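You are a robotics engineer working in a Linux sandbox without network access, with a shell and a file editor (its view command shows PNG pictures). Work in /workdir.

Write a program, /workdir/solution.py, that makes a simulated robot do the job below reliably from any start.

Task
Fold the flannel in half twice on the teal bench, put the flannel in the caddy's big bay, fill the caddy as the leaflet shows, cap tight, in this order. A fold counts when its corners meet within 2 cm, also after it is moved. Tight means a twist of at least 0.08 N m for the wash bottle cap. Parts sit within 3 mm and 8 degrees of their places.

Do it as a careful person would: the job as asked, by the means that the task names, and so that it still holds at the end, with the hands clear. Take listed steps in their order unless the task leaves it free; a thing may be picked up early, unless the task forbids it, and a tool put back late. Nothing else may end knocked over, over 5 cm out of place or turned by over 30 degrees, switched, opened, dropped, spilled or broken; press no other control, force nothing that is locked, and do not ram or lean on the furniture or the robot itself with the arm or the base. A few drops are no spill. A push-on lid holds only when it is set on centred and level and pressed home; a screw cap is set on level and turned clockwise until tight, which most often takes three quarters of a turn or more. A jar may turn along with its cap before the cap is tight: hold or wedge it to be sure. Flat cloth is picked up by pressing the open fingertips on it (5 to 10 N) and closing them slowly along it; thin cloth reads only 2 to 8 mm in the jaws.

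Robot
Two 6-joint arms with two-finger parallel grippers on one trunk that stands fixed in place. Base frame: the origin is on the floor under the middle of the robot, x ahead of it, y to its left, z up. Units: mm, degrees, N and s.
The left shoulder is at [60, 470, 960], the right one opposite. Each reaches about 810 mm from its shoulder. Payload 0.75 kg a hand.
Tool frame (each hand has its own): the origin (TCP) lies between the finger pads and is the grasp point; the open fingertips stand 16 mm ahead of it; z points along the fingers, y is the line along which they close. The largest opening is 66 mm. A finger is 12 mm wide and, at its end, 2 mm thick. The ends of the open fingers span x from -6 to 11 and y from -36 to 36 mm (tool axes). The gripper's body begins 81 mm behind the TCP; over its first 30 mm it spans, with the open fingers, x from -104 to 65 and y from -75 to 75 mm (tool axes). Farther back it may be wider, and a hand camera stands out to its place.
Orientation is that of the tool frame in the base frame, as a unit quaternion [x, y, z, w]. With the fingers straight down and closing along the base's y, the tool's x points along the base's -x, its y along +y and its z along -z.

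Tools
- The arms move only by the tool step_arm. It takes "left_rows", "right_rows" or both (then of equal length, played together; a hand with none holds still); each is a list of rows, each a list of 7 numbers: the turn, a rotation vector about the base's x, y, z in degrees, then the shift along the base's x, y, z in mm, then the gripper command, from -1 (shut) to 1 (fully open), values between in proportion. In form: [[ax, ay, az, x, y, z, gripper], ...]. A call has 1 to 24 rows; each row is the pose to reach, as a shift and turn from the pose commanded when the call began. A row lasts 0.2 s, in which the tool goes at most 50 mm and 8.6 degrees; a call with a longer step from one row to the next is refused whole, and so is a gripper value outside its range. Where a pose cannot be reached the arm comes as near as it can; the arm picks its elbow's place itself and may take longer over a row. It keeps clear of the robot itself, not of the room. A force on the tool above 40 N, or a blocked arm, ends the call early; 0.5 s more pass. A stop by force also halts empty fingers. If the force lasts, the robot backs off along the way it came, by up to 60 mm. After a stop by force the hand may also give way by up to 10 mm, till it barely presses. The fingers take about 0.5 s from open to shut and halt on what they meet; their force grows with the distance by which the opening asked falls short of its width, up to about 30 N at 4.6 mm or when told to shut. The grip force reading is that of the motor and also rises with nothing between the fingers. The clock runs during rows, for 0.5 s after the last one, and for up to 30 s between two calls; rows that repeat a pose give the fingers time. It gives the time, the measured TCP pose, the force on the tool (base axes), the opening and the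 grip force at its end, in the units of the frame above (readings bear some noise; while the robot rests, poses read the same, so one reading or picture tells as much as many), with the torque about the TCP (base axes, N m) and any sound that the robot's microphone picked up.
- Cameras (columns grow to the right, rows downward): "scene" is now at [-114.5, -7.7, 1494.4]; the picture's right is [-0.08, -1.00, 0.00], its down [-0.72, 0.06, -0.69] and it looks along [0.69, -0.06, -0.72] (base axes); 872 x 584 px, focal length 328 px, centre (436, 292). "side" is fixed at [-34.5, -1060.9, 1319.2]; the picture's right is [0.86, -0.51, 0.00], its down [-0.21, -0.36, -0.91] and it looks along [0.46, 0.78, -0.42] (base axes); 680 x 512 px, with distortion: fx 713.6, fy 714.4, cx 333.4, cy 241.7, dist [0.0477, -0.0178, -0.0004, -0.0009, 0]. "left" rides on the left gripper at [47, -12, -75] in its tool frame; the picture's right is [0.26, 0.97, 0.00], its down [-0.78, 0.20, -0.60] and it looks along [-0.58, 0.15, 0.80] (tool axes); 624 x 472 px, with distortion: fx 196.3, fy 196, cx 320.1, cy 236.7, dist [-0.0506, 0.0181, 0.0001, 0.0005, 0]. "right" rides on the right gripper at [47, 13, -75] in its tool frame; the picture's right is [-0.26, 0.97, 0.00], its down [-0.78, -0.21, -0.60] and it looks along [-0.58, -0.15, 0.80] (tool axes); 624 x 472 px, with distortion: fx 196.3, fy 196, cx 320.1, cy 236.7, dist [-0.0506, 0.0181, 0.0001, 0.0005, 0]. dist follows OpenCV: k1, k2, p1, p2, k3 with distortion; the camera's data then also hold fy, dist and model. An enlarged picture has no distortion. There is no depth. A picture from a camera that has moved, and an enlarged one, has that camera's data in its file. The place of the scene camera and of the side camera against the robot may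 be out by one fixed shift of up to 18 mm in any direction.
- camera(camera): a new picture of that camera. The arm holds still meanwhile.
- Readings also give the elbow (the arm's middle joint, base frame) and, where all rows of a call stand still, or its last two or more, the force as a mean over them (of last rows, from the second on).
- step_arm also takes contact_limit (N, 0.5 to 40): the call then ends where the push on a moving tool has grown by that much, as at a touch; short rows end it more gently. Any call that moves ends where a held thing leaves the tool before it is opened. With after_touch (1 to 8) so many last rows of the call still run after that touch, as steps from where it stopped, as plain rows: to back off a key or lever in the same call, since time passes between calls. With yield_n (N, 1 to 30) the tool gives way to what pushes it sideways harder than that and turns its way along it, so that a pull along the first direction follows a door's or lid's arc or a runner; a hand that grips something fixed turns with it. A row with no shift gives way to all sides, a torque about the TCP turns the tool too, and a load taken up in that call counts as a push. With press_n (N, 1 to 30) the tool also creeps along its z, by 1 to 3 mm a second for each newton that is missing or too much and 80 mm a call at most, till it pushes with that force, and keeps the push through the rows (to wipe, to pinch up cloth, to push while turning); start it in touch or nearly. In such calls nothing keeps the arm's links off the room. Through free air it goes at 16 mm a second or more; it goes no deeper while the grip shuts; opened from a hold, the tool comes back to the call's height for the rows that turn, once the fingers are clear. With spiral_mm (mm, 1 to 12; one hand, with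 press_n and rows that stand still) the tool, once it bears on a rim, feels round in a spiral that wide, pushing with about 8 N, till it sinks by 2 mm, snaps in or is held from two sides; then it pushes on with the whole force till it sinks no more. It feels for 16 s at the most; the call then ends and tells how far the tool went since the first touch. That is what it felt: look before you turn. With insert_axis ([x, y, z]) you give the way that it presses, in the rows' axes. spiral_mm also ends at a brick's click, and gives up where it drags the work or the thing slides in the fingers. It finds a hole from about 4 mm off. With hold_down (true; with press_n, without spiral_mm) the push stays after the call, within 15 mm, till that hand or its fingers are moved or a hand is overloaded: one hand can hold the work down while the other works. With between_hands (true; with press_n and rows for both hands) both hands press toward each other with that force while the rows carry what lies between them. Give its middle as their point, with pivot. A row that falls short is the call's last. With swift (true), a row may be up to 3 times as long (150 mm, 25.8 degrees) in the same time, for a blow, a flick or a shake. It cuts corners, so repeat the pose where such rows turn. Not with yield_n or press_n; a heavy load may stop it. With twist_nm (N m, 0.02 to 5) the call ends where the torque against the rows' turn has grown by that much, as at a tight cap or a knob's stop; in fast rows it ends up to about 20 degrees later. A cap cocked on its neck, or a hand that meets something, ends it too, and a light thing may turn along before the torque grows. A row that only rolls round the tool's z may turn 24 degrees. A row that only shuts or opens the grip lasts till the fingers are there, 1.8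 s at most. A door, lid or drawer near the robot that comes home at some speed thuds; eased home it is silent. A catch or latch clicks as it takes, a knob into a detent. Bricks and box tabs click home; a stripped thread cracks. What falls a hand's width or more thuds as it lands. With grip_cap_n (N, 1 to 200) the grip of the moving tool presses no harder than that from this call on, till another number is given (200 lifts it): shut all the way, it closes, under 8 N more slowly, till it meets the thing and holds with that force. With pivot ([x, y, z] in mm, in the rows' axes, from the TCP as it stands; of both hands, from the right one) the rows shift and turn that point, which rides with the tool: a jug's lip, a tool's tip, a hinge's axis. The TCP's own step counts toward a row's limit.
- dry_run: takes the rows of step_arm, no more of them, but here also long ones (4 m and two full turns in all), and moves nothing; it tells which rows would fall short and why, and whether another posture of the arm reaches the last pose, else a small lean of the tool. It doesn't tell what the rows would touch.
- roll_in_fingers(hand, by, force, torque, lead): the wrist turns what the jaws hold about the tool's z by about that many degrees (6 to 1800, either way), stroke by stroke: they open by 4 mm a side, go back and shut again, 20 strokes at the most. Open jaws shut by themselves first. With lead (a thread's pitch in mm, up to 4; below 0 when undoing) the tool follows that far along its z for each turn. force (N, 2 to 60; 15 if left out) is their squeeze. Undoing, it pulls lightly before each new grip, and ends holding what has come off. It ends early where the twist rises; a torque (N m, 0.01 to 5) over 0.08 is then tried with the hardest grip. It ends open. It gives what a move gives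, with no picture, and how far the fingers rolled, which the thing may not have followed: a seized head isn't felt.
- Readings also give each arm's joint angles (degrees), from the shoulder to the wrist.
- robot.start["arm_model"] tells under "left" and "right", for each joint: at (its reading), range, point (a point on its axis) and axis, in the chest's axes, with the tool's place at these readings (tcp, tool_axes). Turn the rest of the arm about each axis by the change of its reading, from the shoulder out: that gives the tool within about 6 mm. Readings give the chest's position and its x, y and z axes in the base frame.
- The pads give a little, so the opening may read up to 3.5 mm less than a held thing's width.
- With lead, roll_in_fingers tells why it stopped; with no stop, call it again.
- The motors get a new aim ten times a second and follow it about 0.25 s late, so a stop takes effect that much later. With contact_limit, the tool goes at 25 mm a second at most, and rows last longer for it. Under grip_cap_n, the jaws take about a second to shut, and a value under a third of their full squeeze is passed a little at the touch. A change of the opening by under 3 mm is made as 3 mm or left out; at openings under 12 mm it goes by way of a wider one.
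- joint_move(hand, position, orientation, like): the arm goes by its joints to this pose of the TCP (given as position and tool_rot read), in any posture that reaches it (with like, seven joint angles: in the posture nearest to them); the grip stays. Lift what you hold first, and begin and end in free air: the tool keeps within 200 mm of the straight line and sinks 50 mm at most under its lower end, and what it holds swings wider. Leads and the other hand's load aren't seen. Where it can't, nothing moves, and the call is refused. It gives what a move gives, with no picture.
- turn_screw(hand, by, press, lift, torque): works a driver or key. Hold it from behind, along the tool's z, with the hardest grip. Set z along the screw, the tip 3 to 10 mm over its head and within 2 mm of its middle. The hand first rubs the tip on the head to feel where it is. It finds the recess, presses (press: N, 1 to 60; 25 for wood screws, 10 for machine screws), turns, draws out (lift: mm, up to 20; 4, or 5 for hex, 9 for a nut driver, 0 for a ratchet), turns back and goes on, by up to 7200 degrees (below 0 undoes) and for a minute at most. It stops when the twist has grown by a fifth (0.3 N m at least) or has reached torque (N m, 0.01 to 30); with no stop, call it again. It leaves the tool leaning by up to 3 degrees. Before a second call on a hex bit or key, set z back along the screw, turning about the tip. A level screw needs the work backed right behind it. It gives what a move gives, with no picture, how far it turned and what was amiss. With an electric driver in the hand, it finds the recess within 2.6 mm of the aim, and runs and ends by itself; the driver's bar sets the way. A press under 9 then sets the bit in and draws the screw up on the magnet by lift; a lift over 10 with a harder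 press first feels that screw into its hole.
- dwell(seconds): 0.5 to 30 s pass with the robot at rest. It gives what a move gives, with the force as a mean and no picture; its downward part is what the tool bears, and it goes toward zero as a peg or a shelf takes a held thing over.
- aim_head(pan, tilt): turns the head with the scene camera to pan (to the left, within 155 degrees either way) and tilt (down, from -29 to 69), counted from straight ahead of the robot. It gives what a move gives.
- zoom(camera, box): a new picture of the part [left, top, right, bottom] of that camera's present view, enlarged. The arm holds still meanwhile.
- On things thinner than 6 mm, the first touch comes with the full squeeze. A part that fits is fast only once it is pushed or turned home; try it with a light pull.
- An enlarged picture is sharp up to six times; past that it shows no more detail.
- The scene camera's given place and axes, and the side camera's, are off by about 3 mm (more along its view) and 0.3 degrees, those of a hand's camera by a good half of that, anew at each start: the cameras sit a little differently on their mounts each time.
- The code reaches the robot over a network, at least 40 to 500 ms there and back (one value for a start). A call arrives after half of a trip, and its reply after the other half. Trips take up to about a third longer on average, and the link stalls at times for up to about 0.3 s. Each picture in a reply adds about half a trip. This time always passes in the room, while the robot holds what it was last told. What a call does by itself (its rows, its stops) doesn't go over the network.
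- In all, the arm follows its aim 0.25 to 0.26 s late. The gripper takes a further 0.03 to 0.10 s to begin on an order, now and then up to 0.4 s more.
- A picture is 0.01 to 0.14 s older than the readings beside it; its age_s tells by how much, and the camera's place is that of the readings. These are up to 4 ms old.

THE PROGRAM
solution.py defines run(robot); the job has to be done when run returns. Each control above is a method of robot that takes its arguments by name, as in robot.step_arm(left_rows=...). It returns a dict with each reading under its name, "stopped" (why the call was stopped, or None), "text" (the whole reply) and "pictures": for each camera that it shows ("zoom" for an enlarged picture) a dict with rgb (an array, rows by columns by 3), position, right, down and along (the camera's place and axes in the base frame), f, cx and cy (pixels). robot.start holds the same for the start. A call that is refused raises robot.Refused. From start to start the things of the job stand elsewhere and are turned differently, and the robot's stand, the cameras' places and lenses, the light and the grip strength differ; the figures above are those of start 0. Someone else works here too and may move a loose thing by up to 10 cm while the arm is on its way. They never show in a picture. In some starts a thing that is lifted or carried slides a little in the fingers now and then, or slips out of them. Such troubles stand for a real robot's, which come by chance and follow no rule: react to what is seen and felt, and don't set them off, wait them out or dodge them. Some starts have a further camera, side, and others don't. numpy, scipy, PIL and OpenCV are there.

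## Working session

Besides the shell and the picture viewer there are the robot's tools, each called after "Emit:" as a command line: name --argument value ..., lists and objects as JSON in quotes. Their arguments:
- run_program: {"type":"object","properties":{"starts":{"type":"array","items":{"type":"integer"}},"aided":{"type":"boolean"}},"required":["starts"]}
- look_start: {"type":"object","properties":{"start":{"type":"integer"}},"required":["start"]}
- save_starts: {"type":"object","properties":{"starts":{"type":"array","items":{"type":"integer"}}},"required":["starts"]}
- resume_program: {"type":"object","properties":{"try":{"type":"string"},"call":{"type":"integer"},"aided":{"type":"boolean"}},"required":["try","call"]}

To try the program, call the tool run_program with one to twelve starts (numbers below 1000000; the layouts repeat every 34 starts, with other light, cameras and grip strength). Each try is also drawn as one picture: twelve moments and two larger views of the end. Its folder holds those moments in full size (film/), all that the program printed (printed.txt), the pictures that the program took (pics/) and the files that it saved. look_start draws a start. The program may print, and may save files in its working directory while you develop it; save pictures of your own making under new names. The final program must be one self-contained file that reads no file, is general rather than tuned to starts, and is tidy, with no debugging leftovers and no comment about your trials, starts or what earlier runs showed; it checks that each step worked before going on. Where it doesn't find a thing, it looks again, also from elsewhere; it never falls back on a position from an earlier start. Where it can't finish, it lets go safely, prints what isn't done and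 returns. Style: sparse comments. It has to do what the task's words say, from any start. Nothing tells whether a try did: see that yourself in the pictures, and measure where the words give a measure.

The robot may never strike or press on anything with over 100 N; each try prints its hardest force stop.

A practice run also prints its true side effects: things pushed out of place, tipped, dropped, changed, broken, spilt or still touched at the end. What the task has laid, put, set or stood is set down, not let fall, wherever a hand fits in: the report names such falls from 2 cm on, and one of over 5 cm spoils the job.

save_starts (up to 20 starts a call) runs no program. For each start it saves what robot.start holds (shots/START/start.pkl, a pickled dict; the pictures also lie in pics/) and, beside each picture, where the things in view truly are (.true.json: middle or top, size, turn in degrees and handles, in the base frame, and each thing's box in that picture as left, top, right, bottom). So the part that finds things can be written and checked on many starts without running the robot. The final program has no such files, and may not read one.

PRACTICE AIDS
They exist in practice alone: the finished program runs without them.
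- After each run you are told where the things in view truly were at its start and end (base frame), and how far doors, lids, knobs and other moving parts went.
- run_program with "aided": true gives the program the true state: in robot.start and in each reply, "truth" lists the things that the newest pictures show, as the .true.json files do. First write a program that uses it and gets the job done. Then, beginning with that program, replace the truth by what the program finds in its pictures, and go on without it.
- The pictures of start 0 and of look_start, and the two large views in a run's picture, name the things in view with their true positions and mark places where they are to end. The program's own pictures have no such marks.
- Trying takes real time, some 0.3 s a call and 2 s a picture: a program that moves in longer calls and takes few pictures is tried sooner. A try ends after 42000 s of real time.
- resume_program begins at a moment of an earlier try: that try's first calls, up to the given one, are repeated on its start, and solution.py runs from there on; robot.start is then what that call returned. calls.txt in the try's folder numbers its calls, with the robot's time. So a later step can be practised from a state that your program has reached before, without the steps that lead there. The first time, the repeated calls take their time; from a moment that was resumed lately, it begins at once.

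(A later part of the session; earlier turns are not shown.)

```bash
cd /workdir && cat src/a_geom.py src/b_arm.py
```

```text
import cv2
import numpy as np
from scipy import ndimage

BENCH = 740.0
UP = np.array([0.0, 0.0, 1.0])
DEG = np.pi / 180


class Trouble(Exception):
    """A step did not work out."""


# ---------------------------------------------------------------- geometry

def vec(*values):
    return np.array(values, float)


def norm(v):
    return float(np.linalg.norm(v))


def unit(v):
    v = np.asarray(v, float)
    return v / (np.linalg.norm(v, axis=-1, keepdims=True) + 1e-12)


def wrap(angle, period=360.0):
    return (angle + period / 2) % period - period / 2


def heading(v):
    return float(np.degrees(np.arctan2(v[1], v[0])))


def toward(degrees):
    return vec(np.cos(degrees * DEG), np.sin(degrees * DEG), 0)


def rot(rotvec):
    return cv2.Rodrigues(np.asarray(rotvec, float).reshape(3, 1))[0]


def rotvec_of(R):
    v = vec(R[2, 1] - R[1, 2], R[0, 2] - R[2, 0], R[1, 0] - R[0, 1]) / 2
    cos = (np.trace(R) - 1) / 2
    if cos < -0.99:
        return cv2.Rodrigues(np.ascontiguousarray(R))[0].ravel()
    return unit(v) * np.arctan2(norm(v), cos)


def square_up(R):
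    u, _, vt = np.linalg.svd(np.asarray(R, float))
    return u @ vt


def pose(p=(0, 0, 0), R=None):
    T = np.eye(4)
    T[:3, 3] = p
    if R is not None:
        T[:3, :3] = R
    return T


def flat_pose(x, y, yaw=0.0, z=BENCH):
    return pose((x, y, z), rot(UP * yaw * DEG))


def inv(T):
    return pose(-T[:3, :3].T @ T[:3, 3], T[:3, :3].T)


def apply(T, points):
    return np.asarray(points, float) @ T[:3, :3].T + T[:3, 3]


def nudged(T, d):
    """T shifted by d[:3] and turned about its own origin by d[3:], both in the outer axes."""
    return pose(T[:3, 3] + d[:3], rot(d[3:]) @ T[:3, :3])


def shifted(T, d):
    return pose(T[:3, 3] + d, T[:3, :3])


def gap(A, B):
    """The nudge that takes B to A."""
    return np.r_[A[:3, 3] - B[:3, 3], rotvec_of(A[:3, :3] @ B[:3, :3].T)]


def lever(arm):
    """Carries a nudge about one point over to a point that lies at arm from it."""
    M = np.eye(6)
    M[:3, 3:] = [[0, arm[2], -arm[1]], [-arm[2], 0, arm[0]], [arm[1], -arm[0], 0]]
    return M


def spread(shift, turn):
    return np.diag(np.r_[np.ones(3) * shift, np.ones(3) * turn * DEG] ** 2)


def tilt_of(T):
    return float(np.degrees(np.arccos(np.clip(T[2, 2], -1, 1))))


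def hand_pose(p, facing, lean=0.0, lean_to=None):
    """Fingers down with the camera looking toward facing; the tips lean out toward lean_to."""
    R = rot(UP * facing * DEG) @ np.diag([-1.0, 1.0, -1.0])
    way = toward(facing if lean_to is None else lean_to)
    return pose(p, rot(np.cross(way, UP) * lean * DEG) @ R)


class View:
    """A picture with its camera."""

    def __init__(self, picture):
        self.rgb = np.asarray(picture["rgb"])
        axes = np.column_stack([picture["right"], picture["down"], picture["along"]])
        self.T = self.told = pose(picture["position"], square_up(axes))
        self.f = vec(picture["f"], picture.get("fy", picture["f"]))
        self.c = vec(picture["cx"], picture["cy"]) - 0.5
        self.dist = np.array(picture.get("dist", [0.0] * 5), float)
        self.size = vec(self.rgb.shape[1], self.rgb.shape[0])
        self.hidden = np.zeros(self.rgb.shape[:2], bool)

    @property
    def eye(self):
        return self.T[:3, 3]

    def _bend(self, x, y):
        k1, k2, p1, p2, k3 = self.dist
        r2 = np.minimum(x * x + y * y, 6.0)
        return (1 + r2 * (k1 + r2 * (k2 + r2 * k3)),
                2 * p1 * x * y + p2 * (r2 + 2 * x * x), p1 * (r2 + 2 * y * y) + 2 * p2 * x * y)

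    def project(self, points):
        X = (np.asarray(points, float) - self.eye) @ self.T[:3, :3]
        z = np.maximum(X[..., 2], 0.02 * np.linalg.norm(X, axis=-1) + 1e-6)
        x, y = X[..., 0] / z, X[..., 1] / z
        g, dx, dy = self._bend(x, y)
        return np.stack([x * g + dx, y * g + dy], -1) * self.f + self.c

    def rays(self, pixels):
        d = (np.asarray(pixels, float) - self.c) / self.f
        x, y = d[..., 0], d[..., 1]
        for _ in range(8 if self.dist.any() else 0):
            g, dx, dy = self._bend(x, y)
            x, y = (d[..., 0] - dx) / g, (d[..., 1] - dy) / g
        return unit(np.stack([x, y, np.ones_like(x)], -1) @ self.T[:3, :3].T)

    def on_plane(self, pixels, z):
        D = self.rays(pixels)
        return self.eye + D * ((z - self.eye[2]) / np.minimum(D[..., 2], -1e-3))[..., None]

    def sees(self, pixels, margin=5):
        inside = ((pixels >= margin) & (pixels <= self.size - 1 - margin)).all(-1)
        at = np.clip(pixels, 0, self.size - 1).round().astype(int)
        return inside & ~self.hidden[at[..., 1], at[..., 0]]

    def hide(self, points, grow=3):
        """Marks what lies behind the convex hull of these points as not to be used."""
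        hull = cv2.convexHull(np.clip(self.project(points), -3000, 3000).round().astype(np.int32))
        mask = np.zeros(self.hidden.shape, np.uint8)
        cv2.fillConvexPoly(mask, hull, 1)
        if grow:
            cv2.polylines(mask, [hull], True, 1, 2 * grow)
        self.hidden = self.hidden | (mask > 0)


class Plan:
    """A level grid over the bench: rows run along x, columns along y."""

    def __init__(self, low, high, step):
        self.low, self.step = np.asarray(low, float)[:2], step
        self.shape = tuple(np.ceil((np.asarray(high)[:2] - self.low) / step).astype(int) + 1)
        self.xy = self.world(np.stack(np.indices(self.shape), -1))

    def world(self, cells):
        return self.low + np.asarray(cells, float) * self.step

    def cells(self, points):
        return (np.asarray(points, float)[..., :2] - self.low) / self.step

    def warp(self, view, z, image=None):
        """The picture laid out on the plane at height z, and where it is valid."""
        pixels = view.project(np.dstack([self.xy, np.full(self.shape, float(z))]))
        image = view.rgb if image is None else image
        flat = cv2.remap(image, pixels.astype(np.float32), None, cv2.INTER_LINEAR,
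                         borderMode=cv2.BORDER_REPLICATE)
        return flat.astype(np.float32), view.sees(pixels, 1)

    def fill(self, polygon):
        mask = np.zeros(self.shape, np.uint8)
        cv2.fillPoly(mask, [(self.cells(polygon)[:, ::-1] * 16).round().astype(np.int32)], 1, shift=4)
        return mask > 0


def box_corners(low, high):
    return np.array([[x, y, z] for x in (low[0], high[0]) for y in (low[1], high[1])
                     for z in (low[2], high[2])], float)


def ring(radius, z, count=24):
    a = np.arange(count) * 2 * np.pi / count
    return np.stack([radius * np.cos(a), radius * np.sin(a), np.full(count, float(z))], 1)
# ---------------------------------------------------------------- arms

JOINTS = [0, 1, 3, 4, 5, 6]
SLACK = vec(0.25, 0.70, 0.20, 0.10, 0.15, 0.30) * DEG
REACH = 597.0
WRIST = 200.0
TIP = 16.0
OPEN = 66.0
# Unknowns of an arm: joint zeros, foot shift and turn, camera mount shift and turn, sag.
DOUBT = np.r_[[2 * DEG] * 6, 11, 11, 5, [0.35 * DEG] * 3, [2.0] * 3, [0.3 * DEG] * 3, [0.3 * DEG] * 2]


class Arm:
    """One arm, moved in the bench's frame. It learns how its readings differ from where it truly is."""

    def __init__(self, robot, side):
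        self.robot, self.side, self.reply = robot, side, robot.start
        model = robot.start["arm_model"][side]
        chest = np.array(robot.start["chest position"], float)
        self.home = np.radians(model["at"])[JOINTS]
        self.limits = np.radians(model["range"])[JOINTS]
        self.points = np.array(model["point"], float)[JOINTS] + chest
        self.axes = unit(np.array(model["axis"], float)[JOINTS])
        self.tool = pose(np.array(model["tcp"]) + chest, square_up(np.array(model["tool_axes"]).T))
        self.shoulder = self.points[1]
        self.error = np.zeros(len(DOUBT))
        self.error_cov = np.diag(DOUBT ** 2)
        self.sightings = []
        self.grip = 1.0
        self._take(robot.start)
        self.mount = inv(self.read) @ View(robot.start["pictures"][side]).told
        self._resync()

    def _chain(self, q):
        R, t = np.eye(3), np.zeros(3)
        points, axes = np.zeros((6, 3)), np.zeros((6, 3))
        for j in range(6):
            points[j], axes[j] = R @ self.points[j] + t, R @ self.axes[j]
            turn = rot(axes[j] * (q[j] - self.home[j]))
            R, t = turn @ R, turn @ (t - points[j]) + points[j]
        T = pose(t, R) @ self.tool
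        return T, np.r_[np.cross(axes, T[:3, 3] - points).T, axes.T], points

    def _true(self, q, error=None):
        e = self.error if error is None else error
        T, J, points = self._chain(q)
        out = [norm((points[4] - points[j])[:2]) / 500 for j in (1, 2)]
        T, J, _ = self._chain(q + e[:6] + np.r_[0, e[18:20] * out, 0, 0, 0])
        foot = pose(self.shoulder + e[6:9], rot(e[9:12])) @ pose(-self.shoulder)
        return foot @ T, J

    def _solve(self, T, q, forward):
        for _ in range(30):
            now, J = forward(q)[:2]
            miss = gap(T, now) * vec(1, 1, 1, 200, 200, 200)
            if norm(miss) < 0.01:
                break
            J = J * vec(1, 1, 1, 200, 200, 200)[:, None]
            step = np.linalg.solve(J.T @ J + 4 * np.eye(6), J.T @ miss)
            q = q + step * min(1, 0.4 / np.abs(step).max())
            q[2] = max(q[2], 19 * DEG)
        return q

    def _take(self, reply):
        self.reply = reply
        x, y, z, w = unit(self.value("tool_rot"))
        R = rot(unit(vec(x, y, z)) * 2 * np.arctan2(norm(vec(x, y, z)), w))
        self.read = pose(self.value("position"), R)
        self.q = self._solve(self.read, np.radians(self.value("joint angles"))[JOINTS], self._chain)

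    def _resync(self):
        self.command, self.lead = self.read.copy(), np.zeros(6)

    def value(self, name):
        return np.array(self.reply[f"{self.side}_{name}"], float)

    @property
    def T(self):
        return self._true(self.q)[0] @ inv(self._chain(self.q)[0]) @ self.read

    @property
    def width(self):
        return float(self.value("width"))

    def stretch(self, T):
        """How far beyond comfortable reach this tool pose lies (negative: within)."""
        return norm(apply(T, (0, 0, -WRIST)) - self.shoulder - self.error[6:9]) - REACH

    def bearing(self, p):
        return heading(np.asarray(p)[:2] - self.shoulder[:2])

    def lean_for(self, p, facing, spare=0.0, lean_to=None):
        """The least outward lean of the tool that brings p within reach, or None."""
        return next((lean for lean in np.arange(0.0, 76.0)
                     if self.stretch(hand_pose(p, facing, lean, lean_to)) <= -spare), None)

    # Seeing

    def _camera(self, q, error):
        return self._true(q, error)[0] @ self.mount @ pose(error[12:15], rot(error[15:18]))

    def _camera_slopes(self, q):
        T = self._camera(q, self.error)
        return T, np.stack([gap(self._camera(q, self.error + d), T) / d.sum()
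                            for d in np.diag(DOUBT * 0.01)], 1)

    def camera_cov(self):
        H = self._camera_slopes(self.q)[1]
        return H @ self.error_cov @ H.T + spread(0.5, 0.15)

    def look(self, box=None):
        if box is None:
            picture = self.robot.camera(camera=self.side)["pictures"][self.side]
        else:
            picture = self.robot.zoom(camera=self.side, box=box)["pictures"]["zoom"]
        view = View(picture)
        self.read = view.told @ inv(self.mount)
        self.q = self._solve(self.read, self.q, self._chain)
        view.T = self.T @ self.mount @ pose(self.error[12:15], rot(self.error[15:18]))
        view.tool = self.T
        for side in (-1, 1):
            for part in FINGER:
                view.hide(apply(view.tool, (part + vec(0, self.width / 2, 0)) * vec(1, side, 1)))
        return view

    def learn(self, camera, cov):
        """Takes in that the camera, at the present joint readings, truly stands at this pose."""
        self.sightings.append((self.q.copy(), camera, np.linalg.inv(cov + spread(0.3, 0.08))))
        for _ in range(3):
            A, b = np.diag(DOUBT ** -2), -self.error / DOUBT ** 2
            for q, seen, weight in self.sightings:
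                T, H = self._camera_slopes(q)
                miss = gap(seen, T)
                weight = weight / (1 + (miss @ weight @ miss / 60 if _ else 0))
                A, b = A + H.T @ weight @ H, b + H.T @ weight @ miss
            self.error_cov = np.linalg.inv(A)
            self.error = self.error + self.error_cov @ b

    # Moving

    def _send(self, commands, grips, **options):
        for first in range(0, len(commands), 24):
            batch = commands[first:first + 24]
            rows = []
            for T, grip in zip(batch, grips[first:first + 24]):
                d = gap(T, self.command)
                rows.append([float(v) for v in (*np.degrees(d[3:]), *d[:3], grip)])
            before = self.command
            self._take(self.robot.step_arm(**{f"{self.side}_rows": rows}, **options))
            self.command, self.grip = batch[-1], rows[-1][6]
            stopped = self.reply["stopped"]
            if stopped and "row's line" in stopped:
                line = [nudged(A, gap(B, A) * s) for A, B in zip([before] + batch, batch)
                        for s in np.linspace(0, 1, 21)]
                self.command = min(line, key=lambda T: norm(T[:3, 3] - self.read[:3, 3]))
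                self.lead = np.zeros(6)
            elif stopped or "press_n" in options:
                self._resync()
            if stopped:
                return stopped
        return None

    def follow(self, path, start=None, width=None, **options):
        """Plays tool poses, one a row, leading each joint by its slack. Returns why it stopped, if so."""
        q = self.q if start is None else self._solve(start, self.q, self._true)
        offset = self._solve(self.command, self.q, self._chain) - q - self.lead
        commands = [self.command]
        for T in path:
            goal = self._solve(T, q, self._true)
            self.lead = np.clip(self.lead + 6 * (goal - q), -SLACK, SLACK)
            q = goal
            aim = q + offset + self.lead
            aim[2] = max(aim[2], 15 * DEG)
            last = commands[-1]
            d = gap(self._chain(aim)[0], last)
            count = int(max(norm(d[:3]) / 49, norm(d[3:]) / (8.4 * DEG))) + 1
            commands += [nudged(last, d * (i + 1) / count) for i in range(count)]
        grip = self.grip if width is None else float(np.clip(width / 33 - 1, -1, 1))
        return self._send(commands[1:], [grip] * (len(commands) - 1), **options)

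    def go(self, *stops, speed=200.0, start=None, **options):
        """Moves in straight lines through these tool poses, easing out at the last."""
        path, last = [], self.T if start is None else start
        for k, T in enumerate(stops):
            d = gap(T, last)
            count = int(max(norm(d[:3]) / (0.2 * speed), norm(d[3:]) / (min(7.5, speed / 15) * DEG))) + 1
            steps = np.arange(1, count + 1) / count
            if k == len(stops) - 1 and max(norm(d[:3]), 200 * norm(d[3:])) / count > 12:
                steps = np.r_[steps[:-1], 1 - 0.35 / count, 1 - 0.08 / count, 1]
            path += [nudged(last, d * s) for s in steps]
            last = T
        return self.follow(path, start=start, **options)

    def settle(self, T, within=0.6, turn=0.6, tries=5):
        """Corrects the pose until it lies this near to T."""
        for _ in range(tries):
            d = gap(T, self.T)
            if norm(d[:3]) <= within and norm(d[3:]) <= turn * DEG:
                break
            stopped = self.go(T, speed=60)
            if stopped:
                return stopped
        return None

    def set_width(self, width, rows=1, **options):
        """Moves the fingers, over so many rows, with the arm still."""
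        grips = np.linspace(self.grip, np.clip(width / 33 - 1, -1, 1), rows + 1)[1:]
        return self._send([self.command] * rows, list(grips), **options)
```

```bash
cd /workdir && cat src/c_fit.py dev/lib.py dev/t1.py tools_m.py
```

```text
# ---------------------------------------------------------------- fitting models to edges

# One finger and its carriage, as convex pieces in the tool frame, counted from its inner face.
FINGER = [
    np.array([[x * s, y, z] for s in (-1, 1) for x, y, z in
              [(6.5, 0, 16.5), (6.5, 3, 16.5), (12, 0, -45), (14, 27, -28), (14, 30, -45)]]),
    np.array([[x * s, y, z] for s in (-1, 1) for x, y, z in
              [(13, 3, -44), (14, 27, -28), (16, 48, -52), (18, 3, -62), (18, 48, -62)]]),
]


def profiles(image, pixels, normals, offsets, along=(-1, 0, 1)):
    """Samples of the image across each edge."""
    tangents = np.stack([-normals[:, 1], normals[:, 0]], 1)
    line = pixels[:, None] + normals[:, None] * offsets[None, :, None]
    return sum(cv2.remap(image, (line + k * tangents[:, None]).astype(np.float32), None, cv2.INTER_LINEAR,
                         borderMode=cv2.BORDER_REPLICATE) for k in along) / len(along)


def find_edges(image, pixels, normals, reach, least):
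    """The nearest strong step along each normal: a rise in a grey image, any change in a colour one."""
    offsets = np.arange(-reach - 2.5, reach + 2.6, 0.5)
    slope = 2 * ndimage.gaussian_filter1d(profiles(image, pixels, normals, offsets), 1.6, axis=1, order=1)
    if slope.ndim == 3:
        slope = np.sqrt((slope ** 2).mean(2))
    peak = (slope[:, 1:-1] >= slope[:, :-2]) & (slope[:, 1:-1] >= slope[:, 2:]) & (slope[:, 1:-1] > least)
    score = peak * np.sqrt(np.maximum(slope[:, 1:-1], 0)) * np.exp(-0.7 * (offsets[1:-1] / reach) ** 2)
    k = score[:, 4:-4].argmax(1) + 5
    rows = np.arange(len(pixels))
    a, b, c = slope[rows, k - 1], slope[rows, k], slope[rows, k + 1]
    found = offsets[k] + 0.25 * np.clip((a - c) / np.minimum(a - 2 * b + c, -1e-6), -1, 1)
    return found, peak[rows, k - 1]


def edge_normals(view, points, tangents):
    pixels = view.project(points)
    t = unit(view.project(points + 0.3 * tangents) - pixels)
    return pixels, np.stack([-t[:, 1], t[:, 0]], 1)


class Fit:
    """A model's pose in a view, refined from a guess with covariance cov by laying its edges on the picture's."""

    def __init__(self, view, T, cov, stages, guess=None):
        self.T, self.cov, self.share, self.count = T, cov, 0.0, 0
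        guess = T if guess is None else guess
        prior = np.linalg.inv(cov)
        for edges, image, reach, least in stages:
            local, pixels, normals = edges(view, self.T)
            total = len(local)
            if total < 15:
                return
            offset, found = find_edges(image, pixels, normals, reach, least)
            if found.sum() < 12:
                return
            local, normals = local[found], normals[found]
            target = pixels[found] + normals * offset[found, None]
            for scale in (0.5, 0.3, 0.2, 0.15):
                points = apply(self.T, local)
                pixels = view.project(points)
                miss = ((target - pixels) * normals).sum(1)
                pull = np.stack([((view.project(points + 0.01 * e) - pixels) * normals).sum(1)
                                 for e in np.eye(3)], 1) * 100
                J = np.c_[pull, np.cross(points - self.T[:3, 3], pull)]
                # Neighbouring edge points err together, so each counts for less.
                weight = 0.5 / (1 + (miss / (scale * max(reach, 2.5))) ** 2) / max(1, reach / 3) ** 2
                self.info = J.T @ (J * weight[:, None])
                step = np.linalg.solve(self.info + prior, J.T @ (weight * miss) + prior @ gap(guess, self.T))
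                self.T = nudged(self.T, step)
        self.cov = np.linalg.inv(self.info + prior)
        self.count = int((np.abs(miss - J @ step) < 0.8).sum())
        self.share = self.count / total


# ---------------------------------------------------------------- the caddy (its own frame, z from the bench)

FLOOR = 8.5
BAY = vec(66.5, 0, 8)
SHORT_PEG, TALL_PEG, SOCKET = vec(-62, 60, FLOOR), vec(-62, -5, FLOOR), vec(-55, -66, FLOOR)
LONG_FRAME, SQUARE_FRAME = vec(-130, 36, FLOOR), vec(-127, -64, FLOOR)
OUTLINE = np.array([[-165, -103, 0], [165, -103, 0], [165, 103, 0], [-165, 103, 0]], float)


def frame_walls(centre, a, b, wall, foot, top):
    x, y = centre[:2]
    return [[[x - a, y - b, foot], [x - a + wall, y + b, top]], [[x + a - wall, y - b, foot], [x + a, y + b, top]],
            [[x - a, y - b, foot], [x + a, y - b + wall, top]], [[x - a, y + b - wall, foot], [x + a, y + b, top]]]


WALLS = np.array(frame_walls((0, 0), 165, 103, 6, 0, 17.8) + [[[-32, -97, FLOOR], [-26, 97, 17.7]]]
                 + frame_walls(LONG_FRAME, 21.8, 54.8, 3.9, FLOOR, 17.8)
                 + frame_walls(SQUARE_FRAME, 22.55, 22.55, 3.9, FLOOR, 23.7), float)
SOLIDS = np.concatenate([WALLS, [[[-26, -97, 0], [159, 97, 8]], [[-159, -97, 0], [-26, 97, FLOOR]]]])


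def wall_edges(step=4.0):
    lines = [(vec(-159, s * 97, FLOOR), vec(-32, s * 97, FLOOR)) for s in (-1, 1)]
    lines.append((vec(-159, -97, FLOOR), vec(-159, 97, FLOOR)))
    for low, high in WALLS:
        corners = box_corners(low, high)
        lines += [(corners[i], corners[i | bit]) for i in range(8) for bit in (1, 2, 4) if not i & bit]
    points, tangents = [], []
    for a, b in lines:
        count = max(1, int(norm(b - a) / step))
        points += [a + (b - a) * (k + 0.5) / count for k in range(count)]
        tangents += [unit(b - a)] * count
    return np.array(points), np.array(tangents)


WALL_POINTS, WALL_TANGENTS = wall_edges()


def first_hit(boxes, eye, rays):
    rays = np.where(np.abs(rays) < 1e-9, 1e-9, rays)[:, None]
    a, b = (boxes[None, :, 0] - eye) / rays, (boxes[None, :, 1] - eye) / rays
    near, far = np.minimum(a, b).max(-1), np.maximum(a, b).min(-1)
    near = np.where((near <= far) & (near > 0), near, 1e6)
    return np.where(near.min(1) < 1e6, near.argmin(1), -1), near.min(1)


def caddy_edges(view, T, creases=True):
    """The caddy's visible edges, with normals that point to the brighter wood."""
    pixels, normals = edge_normals(view, apply(T, WALL_POINTS), WALL_TANGENTS @ T[:3, :3].T)
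    eye = apply(inv(T), view.eye)
    keep = np.nonzero(view.sees(pixels))[0]
    to = WALL_POINTS[keep] - eye
    keep = keep[first_hit(SOLIDS, eye, unit(to))[1] > np.linalg.norm(to, axis=1) - 0.05]
    pixels, normals = pixels[keep], normals[keep]

    def level(offset):
        rays = view.rays(pixels + normals * offset) @ T[:3, :3]
        solid, distance = first_hit(SOLIDS, eye, rays)
        top = creases & (eye[2] + rays[:, 2] * distance > SOLIDS[solid, 1, 2] - 1e-3)
        return np.where((solid < 0) | (solid > len(WALLS)), 0, np.where(solid == len(WALLS), -1, 1 + top))

    a, b = level(0.3), level(-0.3)
    clear = (a != b) & (a >= 0) & (b >= 0) & (a == level(2.0)) & (b == level(-2.0))
    return WALL_POINTS[keep][clear], pixels[clear], (normals * np.where(a > b, 1, -1)[:, None])[clear]


def caddy_outline(view, T):
    return caddy_edges(view, T, creases=False)


def fit_caddy(view, T, cov):
    """Finds the caddy near T; where the guess is loose, tries turns of the view first."""
    rgb = view.rgb.astype(np.float32)
    if view.f[0] > 600:
        rgb = cv2.GaussianBlur(rgb, (0, 0), 0.9)
    hue, wood = rgb[..., 0] - rgb[..., 1], rgb[..., 0] - 0.6 * rgb[..., 1]
    fine = [(caddy_edges, wood, reach, 2.5) for reach in (2.5, 2, 2)]
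    local, pixels, normals = caddy_outline(view, T)
    if len(local) < 30:
        return Fit(view, T, cov, [])
    points = apply(T, local[::len(local) // 150 + 1])
    normals = normals[::len(local) // 150 + 1]
    root = np.linalg.cholesky(cov)
    drift = np.mean(sum(((view.project(apply(nudged(T, d), local)) - pixels) ** 2).sum(1) for d in root.T)) ** 0.5
    starts = [T]
    if drift > 3:
        soft = cv2.GaussianBlur(hue, (0, 0), max(2.0, drift / 8))
        slope = np.dstack([cv2.Sobel(soft, cv2.CV_32F, 1, 0), cv2.Sobel(soft, cv2.CV_32F, 0, 1)])
        slope /= np.linalg.norm(slope, axis=2, keepdims=True) + 12
        draws = np.random.default_rng(0).normal(size=(6000, 6)) @ root.T * 1.2
        for shrink in (0.35, 0.15, 0):
            arm = points - T[:3, 3]
            swing = np.cross(draws[:, None, 3:], arm)
            moved = points + draws[:, None, :3] + swing + np.cross(draws[:, None, 3:], swing) / 2
            at = np.clip(view.project(moved), 0, view.size - 1).round().astype(int)
            order = np.argsort(-(slope[at[..., 1], at[..., 0]] * normals).sum((1, 2)))
            best = draws[order[:20]]
            draws = np.repeat(best, 150, 0) + np.random.default_rng(1).normal(size=(3000, 6)) @ root.T * shrink
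        starts += [nudged(T, d) for d in best[[0, 4, 12]]]
    rough = [(caddy_outline, hue, reach, 2.0) for reach in ((8, 6, 4, 3) if drift > 3 else (4, 3))]
    fits = []
    for start in starts[::-1]:
        fits.append(Fit(view, start, cov, rough + fine, guess=T))
        if fits[-1].share > 0.85:
            break
    return max(fits, key=lambda fit: fit.count)


def spot_caddy(view):
    """The caddy's rough pose from a wide view, by matching its plan."""
    plan = Plan((100, -650), (900, 500), 4.0)
    flat, valid = plan.warp(view, BENCH + 14)
    patch = Plan((-185, -185), (185, 185), 1.0)
    best = (-1.0, None)
    for yaw in range(-45, 46, 3):
        turn = flat_pose(0, 0, yaw, 0)
        picture = np.full(patch.shape + (3,), (70, 110, 100), np.float32)
        for (low, high), colour in zip(SOLIDS[::-1], [(45, 58, 48), (165, 115, 70)] + [(175, 120, 72)] * len(WALLS)):
            picture[patch.fill(apply(turn, box_corners(low, high)[[0, 2, 6, 4]]))] = colour
        inside = patch.fill(apply(turn, OUTLINE * 1.12)).astype(np.float32)
        picture, inside = (cv2.resize(a, (93, 93), interpolation=cv2.INTER_AREA) for a in (picture, inside))
        score = cv2.matchTemplate(flat, picture, cv2.TM_CCOEFF_NORMED, mask=np.dstack([inside] * 3))
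        score = np.nan_to_num(score, posinf=0, neginf=0) * valid[46:-46, 46:-46]
        cell = np.unravel_index(score.argmax(), score.shape)
        if score[cell] > best[0]:
            best = (float(score[cell]), flat_pose(*plan.world(np.add(cell, 46)), yaw))
    return best
import sys,glob,os,json,pickle,time
sys.path.insert(0,'/workdir')
from tools_m import montage
for _f in sorted(glob.glob('/workdir/src/[a-y]_*.py')): exec(compile(open(_f).read(),_f,'exec'))
np.set_printoptions(linewidth=200,suppress=True,precision=2)
def load_pic(path):
    d=json.load(open(path[:-4]+'.json')); d['rgb']=np.ascontiguousarray(cv2.imread(path)[...,::-1]); return d
def shot(k): return pickle.load(open(f'/workdir/shots/{k}/start.pkl','rb'))
def truth(k):
    T={}
    for f in glob.glob(f'/workdir/shots/{k}/pics/*.true.json'):
        for th in json.load(open(f))['things']: T[(th['name'],tuple(th.get('centre',th.get('top'))))]=th
    return list(T.values())
def save(im,name='a'): cv2.imwrite(f'/workdir/tmp/{name}.png',im)
def bgr(a): return np.ascontiguousarray(np.clip(a,0,255).astype(np.uint8)[...,::-1])
def dots(view,px,K=2,box=None,im=None,col=(255,255,255)):
    box=np.array(box if box is not None else [0,0,*view.size]).astype(int)
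    if im is None: im=cv2.resize(bgr(view.rgb[box[1]:box[3],box[0]:box[2]]),None,fx=K,fy=K,interpolation=cv2.INTER_CUBIC)
    for u in px: cv2.circle(im,tuple(int(a) for a in (u-box[:2]+.5)*K),1,col,-1)
    return im
from lib import *
class R: pass
LOG=pickle.load(open('../runs/005_start9/log.pkl','rb')); L=[l for l in LOG if l['kind']=='pic']
C=flat_pose(435,-120)
for side in('right','left'):
    rb=R(); rb.start=LOG[0]['r']; A=Arm(rb,side); print(A.mount)
    for k,l in enumerate(L):
        if l['side']!=side: continue
        A._take(l['last']); rb.camera=lambda camera: l['r']
        t=time.time(); v=A.look(); M=lever(C[:3,3]-v.eye); cov=M@A.camera_cov()@M.T
        f=fit_caddy(v,C,cov); t1=time.time()
        cam=C@inv(f.T)@v.T; d=gap(cam,v.T); Mi=lever(v.eye-C[:3,3])
        print(k,f.count,round(f.share,2),d[:3],d[3:]/DEG,'sd',np.sqrt(np.diag(f.cov))[:3],round(t1-t,2))
        if f.share>.6: A.learn(cam,Mi@np.linalg.inv(f.info)@Mi.T)
        if k in(0,22):
            im=bgr(v.rgb); im[v.hidden]+=40; save(im,side)
    print(A.error/DOUBT, np.sqrt(np.diag(A.error_cov))/DOUBT)
    if side=='right':
        A.q=np.radians([-12.8,31.8,107.4,0.4,40.2,-14.1]); print(gap(A._true(A.q)[0],A._chain(A.q)[0]))
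save(montage([cv2.imread('../tmp/right.png'),cv2.imread('../tmp/left.png')],2))
for k in range(0,34,3):
    t=time.time(); sc,T=spot_caddy(View(shot(k)['pictures']['scene'])); c=[t_ for t_ in truth(k) if t_['name']=='record care caddy'][0]['centre']
    print(k,round(sc,2),T[:2,3]-c[:2],heading(T[:3,0]),round(time.time()-t,2))
import cv2, numpy as np, sys
def montage(ims, cols, labels=None, scale=1):
    h=max(i.shape[0] for i in ims); w=max(i.shape[1] for i in ims)
    rows=(len(ims)+cols-1)//cols
    M=np.zeros((rows*h,cols*w,3),np.uint8)
    for k,i in enumerate(ims):
        if i.ndim==2: i=cv2.cvtColor(i,cv2.COLOR_GRAY2BGR)
        i=i.copy()
        if labels is not None: cv2.putText(i,str(labels[k]),(4,16),0,0.55,(0,255,255),2)
        M[k//cols*h:k//cols*h+i.shape[0],k%cols*w:k%cols*w+i.shape[1]]=i
    if scale!=1: M=cv2.resize(M,None,fx=scale,fy=scale,interpolation=cv2.INTER_AREA)
    return M
```

View /workdir/start0/pics/000_scene.png

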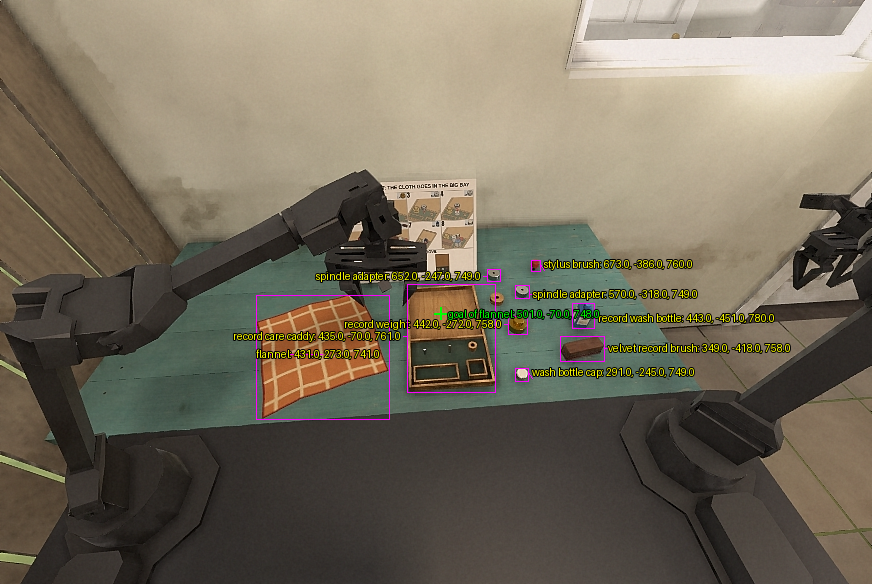

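```bash
cd /workdir && cat solution.py && ls shots/9/pics && cat shots/9/pics/000_scene.true.json | head -120 && cat runs/006_start9/calls.txt | head -20
```

```text
import numpy as np
from scipy.spatial.transform import Rotation as Rot
class Kin:
    def __init__(s,m):
        k=[0,1,3,4,5,6]; s.at=np.radians(m['at'])[k]; s.P=np.array(m['point'])[k]+[0,0,960]; s.A=np.array(m['axis'])[k]
        s.A/=np.linalg.norm(s.A,axis=1,keepdims=True); s.p=np.array(m['tcp'])+[0,0,960]; u,_,v=np.linalg.svd(np.array(m['tool_axes']).T); s.R=u@v
    def fk(s,q):
        R=np.eye(3); t=np.zeros(3); P=[];A=[]
        for j in range(6):
            p=R@s.P[j]+t; a=R@s.A[j]; P.append(p);A.append(a)
            Q=Rot.from_rotvec(a*(q[j]-s.at[j])).as_matrix(); R=Q@R; t=Q@(t-p)+p
        p=R@s.p+t; P=np.array(P);A=np.array(A)
        return p,R@s.R,np.r_[np.cross(A,p-P).T,A.T],P,A
    def ik(s,p,R,q):
        for _ in range(8):
            p0,R0,J,_,_=s.fk(q); q=q+np.linalg.solve(J,np.r_[p-p0,Rot.from_matrix(R@R0.T).as_rotvec()])
        return q
import pickle,time
np.set_printoptions(linewidth=200,suppress=True,precision=2)
DOWN=np.diag([-1.,1.,-1.])
class Arm:
    def __init__(s,robot,side):
        s.robot=robot; s.side=side; s.r=robot.start; s.K=Kin(s.r['arm_model'][side])
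        s.p=np.array(s.r[side+'_position']); s.R=DOWN.copy(); s.g=1
    def rows(s,P,Rs,**kw):
        rows=[[*np.degrees(Rot.from_matrix(R@s.R.T).as_rotvec()),*(p-s.p),s.g] for p,R in zip(P,Rs)]
        s.r=s.robot.step_arm(**{s.side+'_rows':[[float(x) for x in r] for r in rows]},**kw)
        s.p=np.array(P[-1],float); s.R=Rs[-1]
        if s.r['stopped']: print('STOP',s.r['stopped'], s.r['text'][:400])
        return s.r
    def go(s,p,R,hold=1,**kw):
        p=np.array(p,float); rv=Rot.from_matrix(R@s.R.T).as_rotvec()
        n=int(max(1,np.ceil(np.linalg.norm(p-s.p)/40),np.ceil(np.degrees(np.linalg.norm(rv))/8)))
        P=[s.p+(p-s.p)*min(1,(i+1)/n) for i in range(n+hold)]; Rs=[Rot.from_rotvec(rv*min(1,(i+1)/n)).as_matrix()@s.R for i in range(n+hold)]
        for i in range(0,len(P),24): s.rows(P[i:i+24],Rs[i:i+24],**kw)
    def q(s):
        q=np.radians(s.r[s.side+'_joint angles'])[[0,1,3,4,5,6]]
        return s.K.ik(np.array(s.r[s.side+'_position']),Rot.from_quat(s.r[s.side+'_tool_rot']).as_matrix(),q)
    def show(s,tag=''):
        r=s.r; R=Rot.from_quat(r[s.side+'_tool_rot']).as_matrix()
        print(tag,'t',r['clock'],'p',r[s.side+'_position'],'err',np.round(np.array(r[s.side+'_position'])-s.p,1),np.round(np.degrees(Rot.from_matrix(R@s.R.T).as_rotvec()),1),'F',r[s.side+'_wrist_force'],r[s.side+'_wrist_torque'],'w',r[s.side+'_width'],r[s.side+'_grasp_force'])
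def run(robot):
    t0=time.time()
    A=Arm(robot,'right')
    A.go([400,-150,900],DOWN); A.show()
    qc=A.K.ik(A.p,A.R,A.q()); q0=A.q(); qc0=qc.copy()
    st=np.radians([.1,.2,.2,.15,.15,.2])
    for k,sg in enumerate([1]*12+[-1]*16+[1]*14):
        qc=qc+sg*st; p,R,*_=A.K.fk(qc); A.rows([p],[R])
        print(k,'cmd',np.degrees(qc-qc0),'q',np.degrees(A.q()-q0),'F',A.r['right_wrist_force'],A.r['right_wrist_torque'])
    for k in range(3):
        A.r=robot.dwell(seconds=2*(k+1)); print('dwell',np.degrees(A.q()-q0)); A.show()
    print('wall',time.time()-t0)
    A.go([450,-560,900],DOWN); A.go([450,-560,790],DOWN); A.show()
    for k in range(22):
        A.go(A.p-[0,0,3],DOWN,hold=0); A.show('down')
    for k in range(8):
        A.go(A.p+[0,0,8],DOWN,hold=0); A.show('up')
    A.go([450,-560,790],DOWN); A.show()
    A.go([450,-560,720],DOWN,contact_limit=4); A.show('contact'); print(A.r['text'])
    A.go(A.p,DOWN); A.show('still')
    A.go(A.p+[0,0,40],DOWN); A.show('up40')
    A.go(A.p+[0,0,-30],DOWN); A.show('down30')
    A.rows([A.p]*10,[A.R]*10,press_n=7); A.show('press'); print(A.r['text'])
    A.go(A.p,DOWN); A.show('still')
    A.go(A.p+[0,0,40],DOWN); A.show('up40')
    for g in(0.5,0,-.5,-.9,-1,-.8,1):
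        A.g=g; A.go(A.p,DOWN,hold=0); A.show(g)
    print('wall',time.time()-t0)
000_left.json
000_left.png
000_left.true.json
000_right.json
000_right.png
000_right.true.json
000_scene.json
000_scene.png
000_scene.true.json
000_side.json
000_side.png
000_side.true.json
{"time_s": 0.0, "things": [{"name": "flannel", "centre": [475.0, 216.0, 741.0], "corners": [[613.0, 57.0, 741.0], [630.0, 358.0, 743.0], [327.0, 381.0, 741.0], [310.0, 80.0, 741.0]], "top_z": 744.0, "own_corners": [[327.0, 381.0, 741.0], [310.0, 80.0, 741.0], [613.0, 57.0, 741.0], [630.0, 358.0, 743.0]], "lies_open": 1.0, "box": [232, 161, 406, 283]}, {"name": "teal bench", "top": [570.0, 30.0, 740.0], "size": [1480.0, 680.0], "yaw": -90.0}, {"name": "caddy's big bay", "top": [501.0, -120.0, 748.0], "size": [192.0, 184.0], "yaw": -90.0}, {"name": "velvet record brush", "centre": [295.0, -314.0, 758.0], "size": [100.0, 34.0, 36.0], "yaw": -89.0, "tilt": 0, "foot_top_z": [740.0, 776.0], "box": [575, 268, 637, 294]}, {"name": "record wash bottle", "centre": [475.0, -273.0, 780.0], "size": [36.0, 36.0, 80.0], "yaw": -32.0, "tilt": 0, "foot_top_z": [740.0, 820.0], "box": [555, 181, 584, 219]}, {"name": "record weight", "centre": [428.0, -413.0, 758.0], "size": [48.0, 48.0, 36.0], "yaw": -83.0, "tilt": 0, "foot_top_z": [740.0, 776.0], "box": [626, 211, 654, 238]}, {"name": "spindle adapter", "centre": [529.0, -392.0, 749.0], "size": [38.0, 38.0, 18.0], "yaw": 111.0, "tilt": 0, "foot_top_z": [740.0, 758.0], "box": [607, 178, 628, 197]}, {"name": "spindle adapter", "centre": [599.0, -304.0, 749.0], "size": [38.0, 38.0, 18.0], "yaw": 91.0, "tilt": 0, "foot_top_z": [740.0, 758.0], "box": [561, 155, 580, 174]}, {"name": "stylus brush", "centre": [384.0, -315.0, 760.0], "size": [25.0, 25.0, 40.0], "yaw": -133.0, "tilt":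 0, "foot_top_z": [740.0, 780.0], "box": [590, 231, 606, 248]}, {"name": "wash bottle cap", "centre": [245.0, -268.0, 749.0], "size": [27.0, 27.0, 18.0], "yaw": -85.0, "tilt": 0, "foot_top_z": [740.0, 758.0], "box": [575, 299, 593, 316]}, {"name": "brush stand", "centre": [545.0, -285.0, 749.0], "size": [40.0, 40.0, 18.0], "yaw": 180.0, "tilt": 0, "foot_top_z": [740.0, 758.0], "box": [556, 173, 577, 191]}, {"name": "record care caddy", "centre": [435.0, -120.0, 761.0], "size": [206.0, 330.0, 43.0], "yaw": -90.0, "tilt": 0, "foot_top_z": [740.0, 783.0], "box": [440, 160, 559, 300]}]}1 1.9 s step_arm
2 2.9 s step_arm
3 3.9 s step_arm
4 4.9 s step_arm
5 5.9 s step_arm
6 7.0 s step_arm
7 8.0 s step_arm
8 8.9 s step_arm
9 9.9 s step_arm
10 10.9 s step_arm
11 12.0 s step_arm
12 13.0 s step_arm
13 14.0 s step_arm
14 14.9 s step_arm
15 15.9 s step_arm
16 16.9 s step_arm
17 17.9 s step_arm
18 19.0 s step_arm
19 20.0 s step_arm
20 21.0 s step_arm
```

View /workdir/runs/004_start9/pics/005_zoom.png

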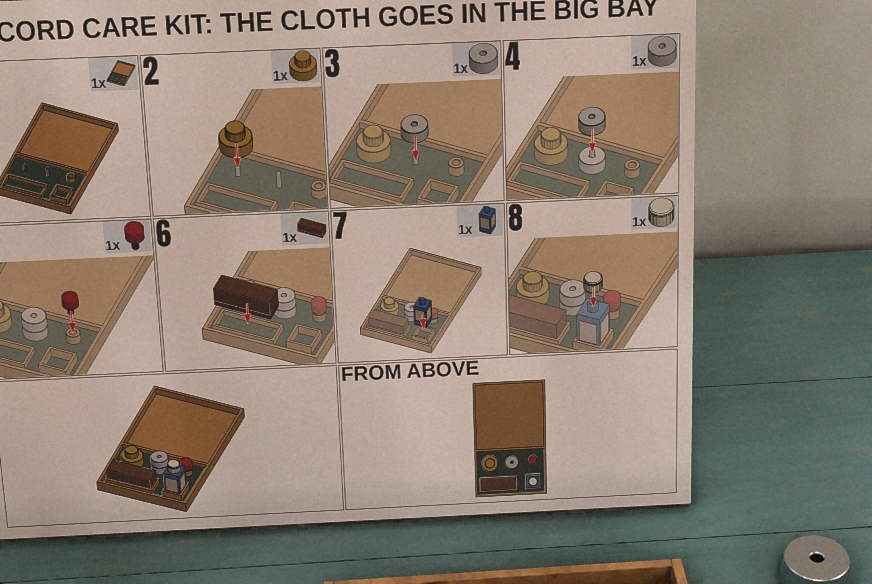

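```bash
cd /workdir && ls runs/004_start9/pics runs/005_start9/pics | head -150 | tr '\n' ' '; cat runs/005_start9/printed.txt | head -30
```

```text
runs/004_start9/pics: 000_left.json 000_left.png 000_right.json 000_right.png 000_scene.json 000_scene.png 000_side.json 000_side.png 004_scene.json 004_scene.png 005_zoom.json 005_zoom.png 006_zoom.json 006_zoom.png 007_zoom.json 007_zoom.png 008_zoom.json 008_zoom.png 009_zoom.json 009_zoom.png 010_zoom.json 010_zoom.png 011_zoom.json 011_zoom.png 012_zoom.json 012_zoom.png 013_zoom.json 013_zoom.png 014_zoom.json 014_zoom.png  runs/005_start9/pics: 000_left.json 000_left.png 000_right.json 000_right.png 000_scene.json 000_scene.png 000_side.json 000_side.png 004_right.json 004_right.png 006_right.json 006_right.png 009_right.json 009_right.png 011_right.json 011_right.png 014_right.json 014_right.png 016_right.json 016_right.png 019_right.json 019_right.png 021_right.json 021_right.png 024_right.json 024_right.png 026_right.json 026_right.png 029_right.json 029_right.png 031_right.json 031_right.png 033_right.json 033_right.png 036_right.json 036_right.png 039_right.json 039_right.png 041_right.json 041_right.png 044_right.json 044_right.png 046_right.json 046_right.png 049_right.json 049_right.png 051_right.json 051_right.png 054_right.json 054_right.png 056_right.json 056_right.png 060_left.json 060_left.png 063_left.json 063_left.png 065_left.json 065_left.png 067_left.json 067_left.png 070_left.json 070_left.png 072_left.json 072_left.png 075_left.json 075_left.png 077_left.json 077_left.png 080_left.json 080_left.png 082_left.json 082_left.png 085_left.json 085_left.png 087_left.json 087_left.png 090_left.json 090_left.png 092_left.json 092_left.png 095_left.json 095_left.png 097_left.json 097_left.png 099_left.json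 099_left.png 102_left.json 102_left.png 104_left.json 104_left.png 106_left.json 106_left.png 109_left.json 109_left.png 111_left.json 111_left.png  err [-1.8 -2.6  4.9] [-0.3  0.9 -0.3] F [-4.5, -2.1, -2.8] [0.02, -0.05, 0.11] q [-18.1, -13.9, 0.0, 106.0, 0.1, 88.9, -18.5]
0 err [-1.4 -6.2 -2.2] [-1.   0.7  0.5] F [-5.1, -7.0, 0.8] [0.05, -0.08, 0.08] q [50.5, 42.9, 0.0, 70.0, 0.0, 68.3, 79.7]
1 err [ 1.3 -3.5 -1.1] [-0.8  0.8 -0.7] F [-7.3, -9.6, -0.6] [0.07, -0.07, -0.08] q [51.4, 55.6, 0.0, 41.0, -4.5, 110.8, 24.5]
2 err [-0.8  1.7 -5.8] [-1.2  1.5  0.6] F [6.5, 4.1, -1.0] [-0.07, 0.04, 0.06] q [36.3, 16.4, 0.0, 93.1, -0.1, 72.3, 43.2]
3 err [-3.  1. -2.] [-0.9  1.2 -0. ] F [4.6, 3.7, -3.0] [-0.06, 0.1, -0.07] q [32.4, 9.0, 0.0, 124.4, 8.5, 32.4, 39.0]
4 err [ 0.3 -2.9 -2.5] [-1.   0.9 -0.4] F [-7.5, -8.0, -2.0] [0.08, -0.02, -0.09] q [51.5, 38.2, 0.0, 57.6, 0.1, 85.5, 0.4]
5 err [ 0.1 -3.2 -9.5] [-1.7  1.3  0.3] F [3.3, 3.8, -1.4] [0.12, -0.03, 0.04] q [51.7, 35.1, 0.0, 75.7, 15.1, 75.6, 80.9]
6 err [-4.4 -3.8 -1.3] [-1.1  1.1  0.7] F [-5.0, -6.9, 0.8] [-0.01, 0.1, 0.08] q [48.5, 44.5, 0.0, 66.7, 0.1, 70.3, 92.2]
7 err [ 3.1 -1.9 -5.7] [-1.4  1.  -0.7] F [5.4, 6.6, -1.6] [0.06, -0.08, -0.08] q [50.6, 28.3, 0.0, 80.8, 5.6, 92.7, 17.5]
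8 err [-1.7  2.1 -7.2] [-1.4  1.5  0.9] F [5.9, 6.0, -0.6] [-0.03, 0.1, 0.12] q [41.7, 21.3, 0.0, 86.7, 0.1, 74.1, 70.1]
9 err [-2.   2.3  0.7] [-0.4  0.8 -0. ] F [1.2, 1.5, 0.6] [0.02, 0.04, -0.12] q [39.6, 23.9, 0.0, 102.8, -32.2, 52.3, -3.1]
10 err [ 1.  -3.7 -3.5] [-0.9  0.9  0.5] F [-3.8, -3.4, -0.6] [-0.08, 0.03, 0.09] q [43.2, 47.2, 0.0, 43.2, -0.1, 90.9, 26.7]
11 err [  0.6  -4.5 -12. ] [-1.7  1.8  0.1] F [-0.7, -1.0, -1.5] [0.12, 0.0, 0.07] q [45.4, 46.7, 0.0, 48.7, -5.0, 102.2, 55.5]
12 err [ 1.3 -6.1 -2.5] [-1.2  0.9  0.4] F [-6.2, -8.0, 0.8] [-0.06, 0.01, 0.08] q [45.7, 54.2, 0.0, 48.3, -0.1, 79.0, 74.2]
13 err [-3.2 -0.8 -7.1] [-0.9  1.2  0.2] F [6.1, 3.9, -3.7] [-0.01, -0.08, -0.07] q [33.6, 31.5, 0.0, 96.7, 31.0, 59.6, -28.4]
14 err [-1.4 -4.5 -1.7] [-0.8  1.1 -0.1] F [-5.5, -5.4, 1.2] [0.06, 0.02, 0.05] q [38.6, 41.8, 0.0, 66.5, 0.1, 73.1, -19.1]
15 err [ 0.2 -3.3 -6.1] [-1.6  0.8  0.3] F [3.3, 4.3, -3.1] [0.08, 0.02, 0.07] q [62.3, 30.7, 0.0, 94.4, -13.0, 58.4, 95.9]
16 err [-5.1 -2.5 -9.1] [-1.2  2.2  0.1] F [0.0, -0.3, -4.0] [0.03, -0.1, -0.04] q [29.2, 20.2, 0.0, 96.9, 0.1, 65.3, 78.2]
17 err [ 1.3 -3.5 -1.3] [-1.   0.8 -0.6] F [2.8, 2.6, 0.9] [-0.08, 0.04, -0.07] q [51.3, 15.1, 0.0, 109.6, 2.7, 48.6, -1.4]
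18 err [-4.4 -1.9 -0.8] [-0.7  1.1  0.1] F [-7.3, -5.8, 0.1] [0.08, 0.0, -0.07] q [38.7, 42.0, 0.0, 71.4, 0.0, 67.9, -24.9]
19 err [ 0.5 -4.2 -1. ] [-1.   1.   0.3] F [-3.3, -9.0, 0.3] [0.07, 0.09, 0.11] q [65.0, 45.6, 0.0, 62.9, -19.4, 87.6, 81.9]
20 err [-3.1 -5.2 -9.1] [-1.5  1.5 -0.2] F [0.1, 0.0, -1.7] [-0.08, 0.04, -0.07] q [41.4, 40.7, 0.0, 72.7, -0.1, 68.7, 38.9]
21 err [-1.4 -3.9 -6.1] [-1.3  1.3 -0.2] F [5.4, 3.9, -1.3] [-0.08, 0.08, -0.06] q [42.4, 24.3, 0.0, 106.0, 5.8, 39.0, -29.1]
0 err [-1.   4.9 -0.4] [1.  0.8 0.3] F [-6.9, 9.8, -0.1] [-0.06, -0.01, 0.09] q [53.7, 51.9, 0.0, 52.3, 0.1, 77.1, 5.2]
1 err [-1.6  2.8 -6.7] [ 1.6  1.2 -0.4] F [4.0, -9.1, -2.8] [-0.09, 0.07, -0.08] q [67.4, 38.1, 0.0, 74.8, -23.9, 79.2, 24.9]
2 err [-3.   3.   1.6] [ 1.1  0.5 -0.1] F [-6.0, 9.4, 0.0] [-0.03, -0.09, 0.06] q [58.7, 44.2, 0.0, 57.1, -0.1, 80.0, -2.2]
3 err [-2.2 -0.9  6. ] [ 0.2  0.8 -0.9] F [-1.5, 3.0, 1.3] [-0.09, 0.01, -0.09] q [56.5, 49.8, 0.0, 57.3, -5.0, 91.0, 2.9]
4 err [-0.7  4.7 -5.3] [ 1.5  0.9 -0.3] F [5.2, -6.9, -2.0] [0.07, 0.01, -0.09] q [57.7, 35.0, 0.0, 81.7, 0.0, 65.1, 38.8]
5 err [ -6.3   4.5 -15.3] [ 2.2  1.8 -0.6] F [1.3, 0.0, -2.9] [0.09, 0.09, -0.04] q [49.8, 31.5, 0.0, 82.6, -10.3, 40.8, 62.3]
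6 err [0.6 2.6 6.9] [0.6 0.2 0.3] F [-0.8, 1.9, 2.0] [-0.05, -0.05, 0.08] q [59.6, 32.9, 0.0, 86.6, -0.1, 61.2, 60.3]
```

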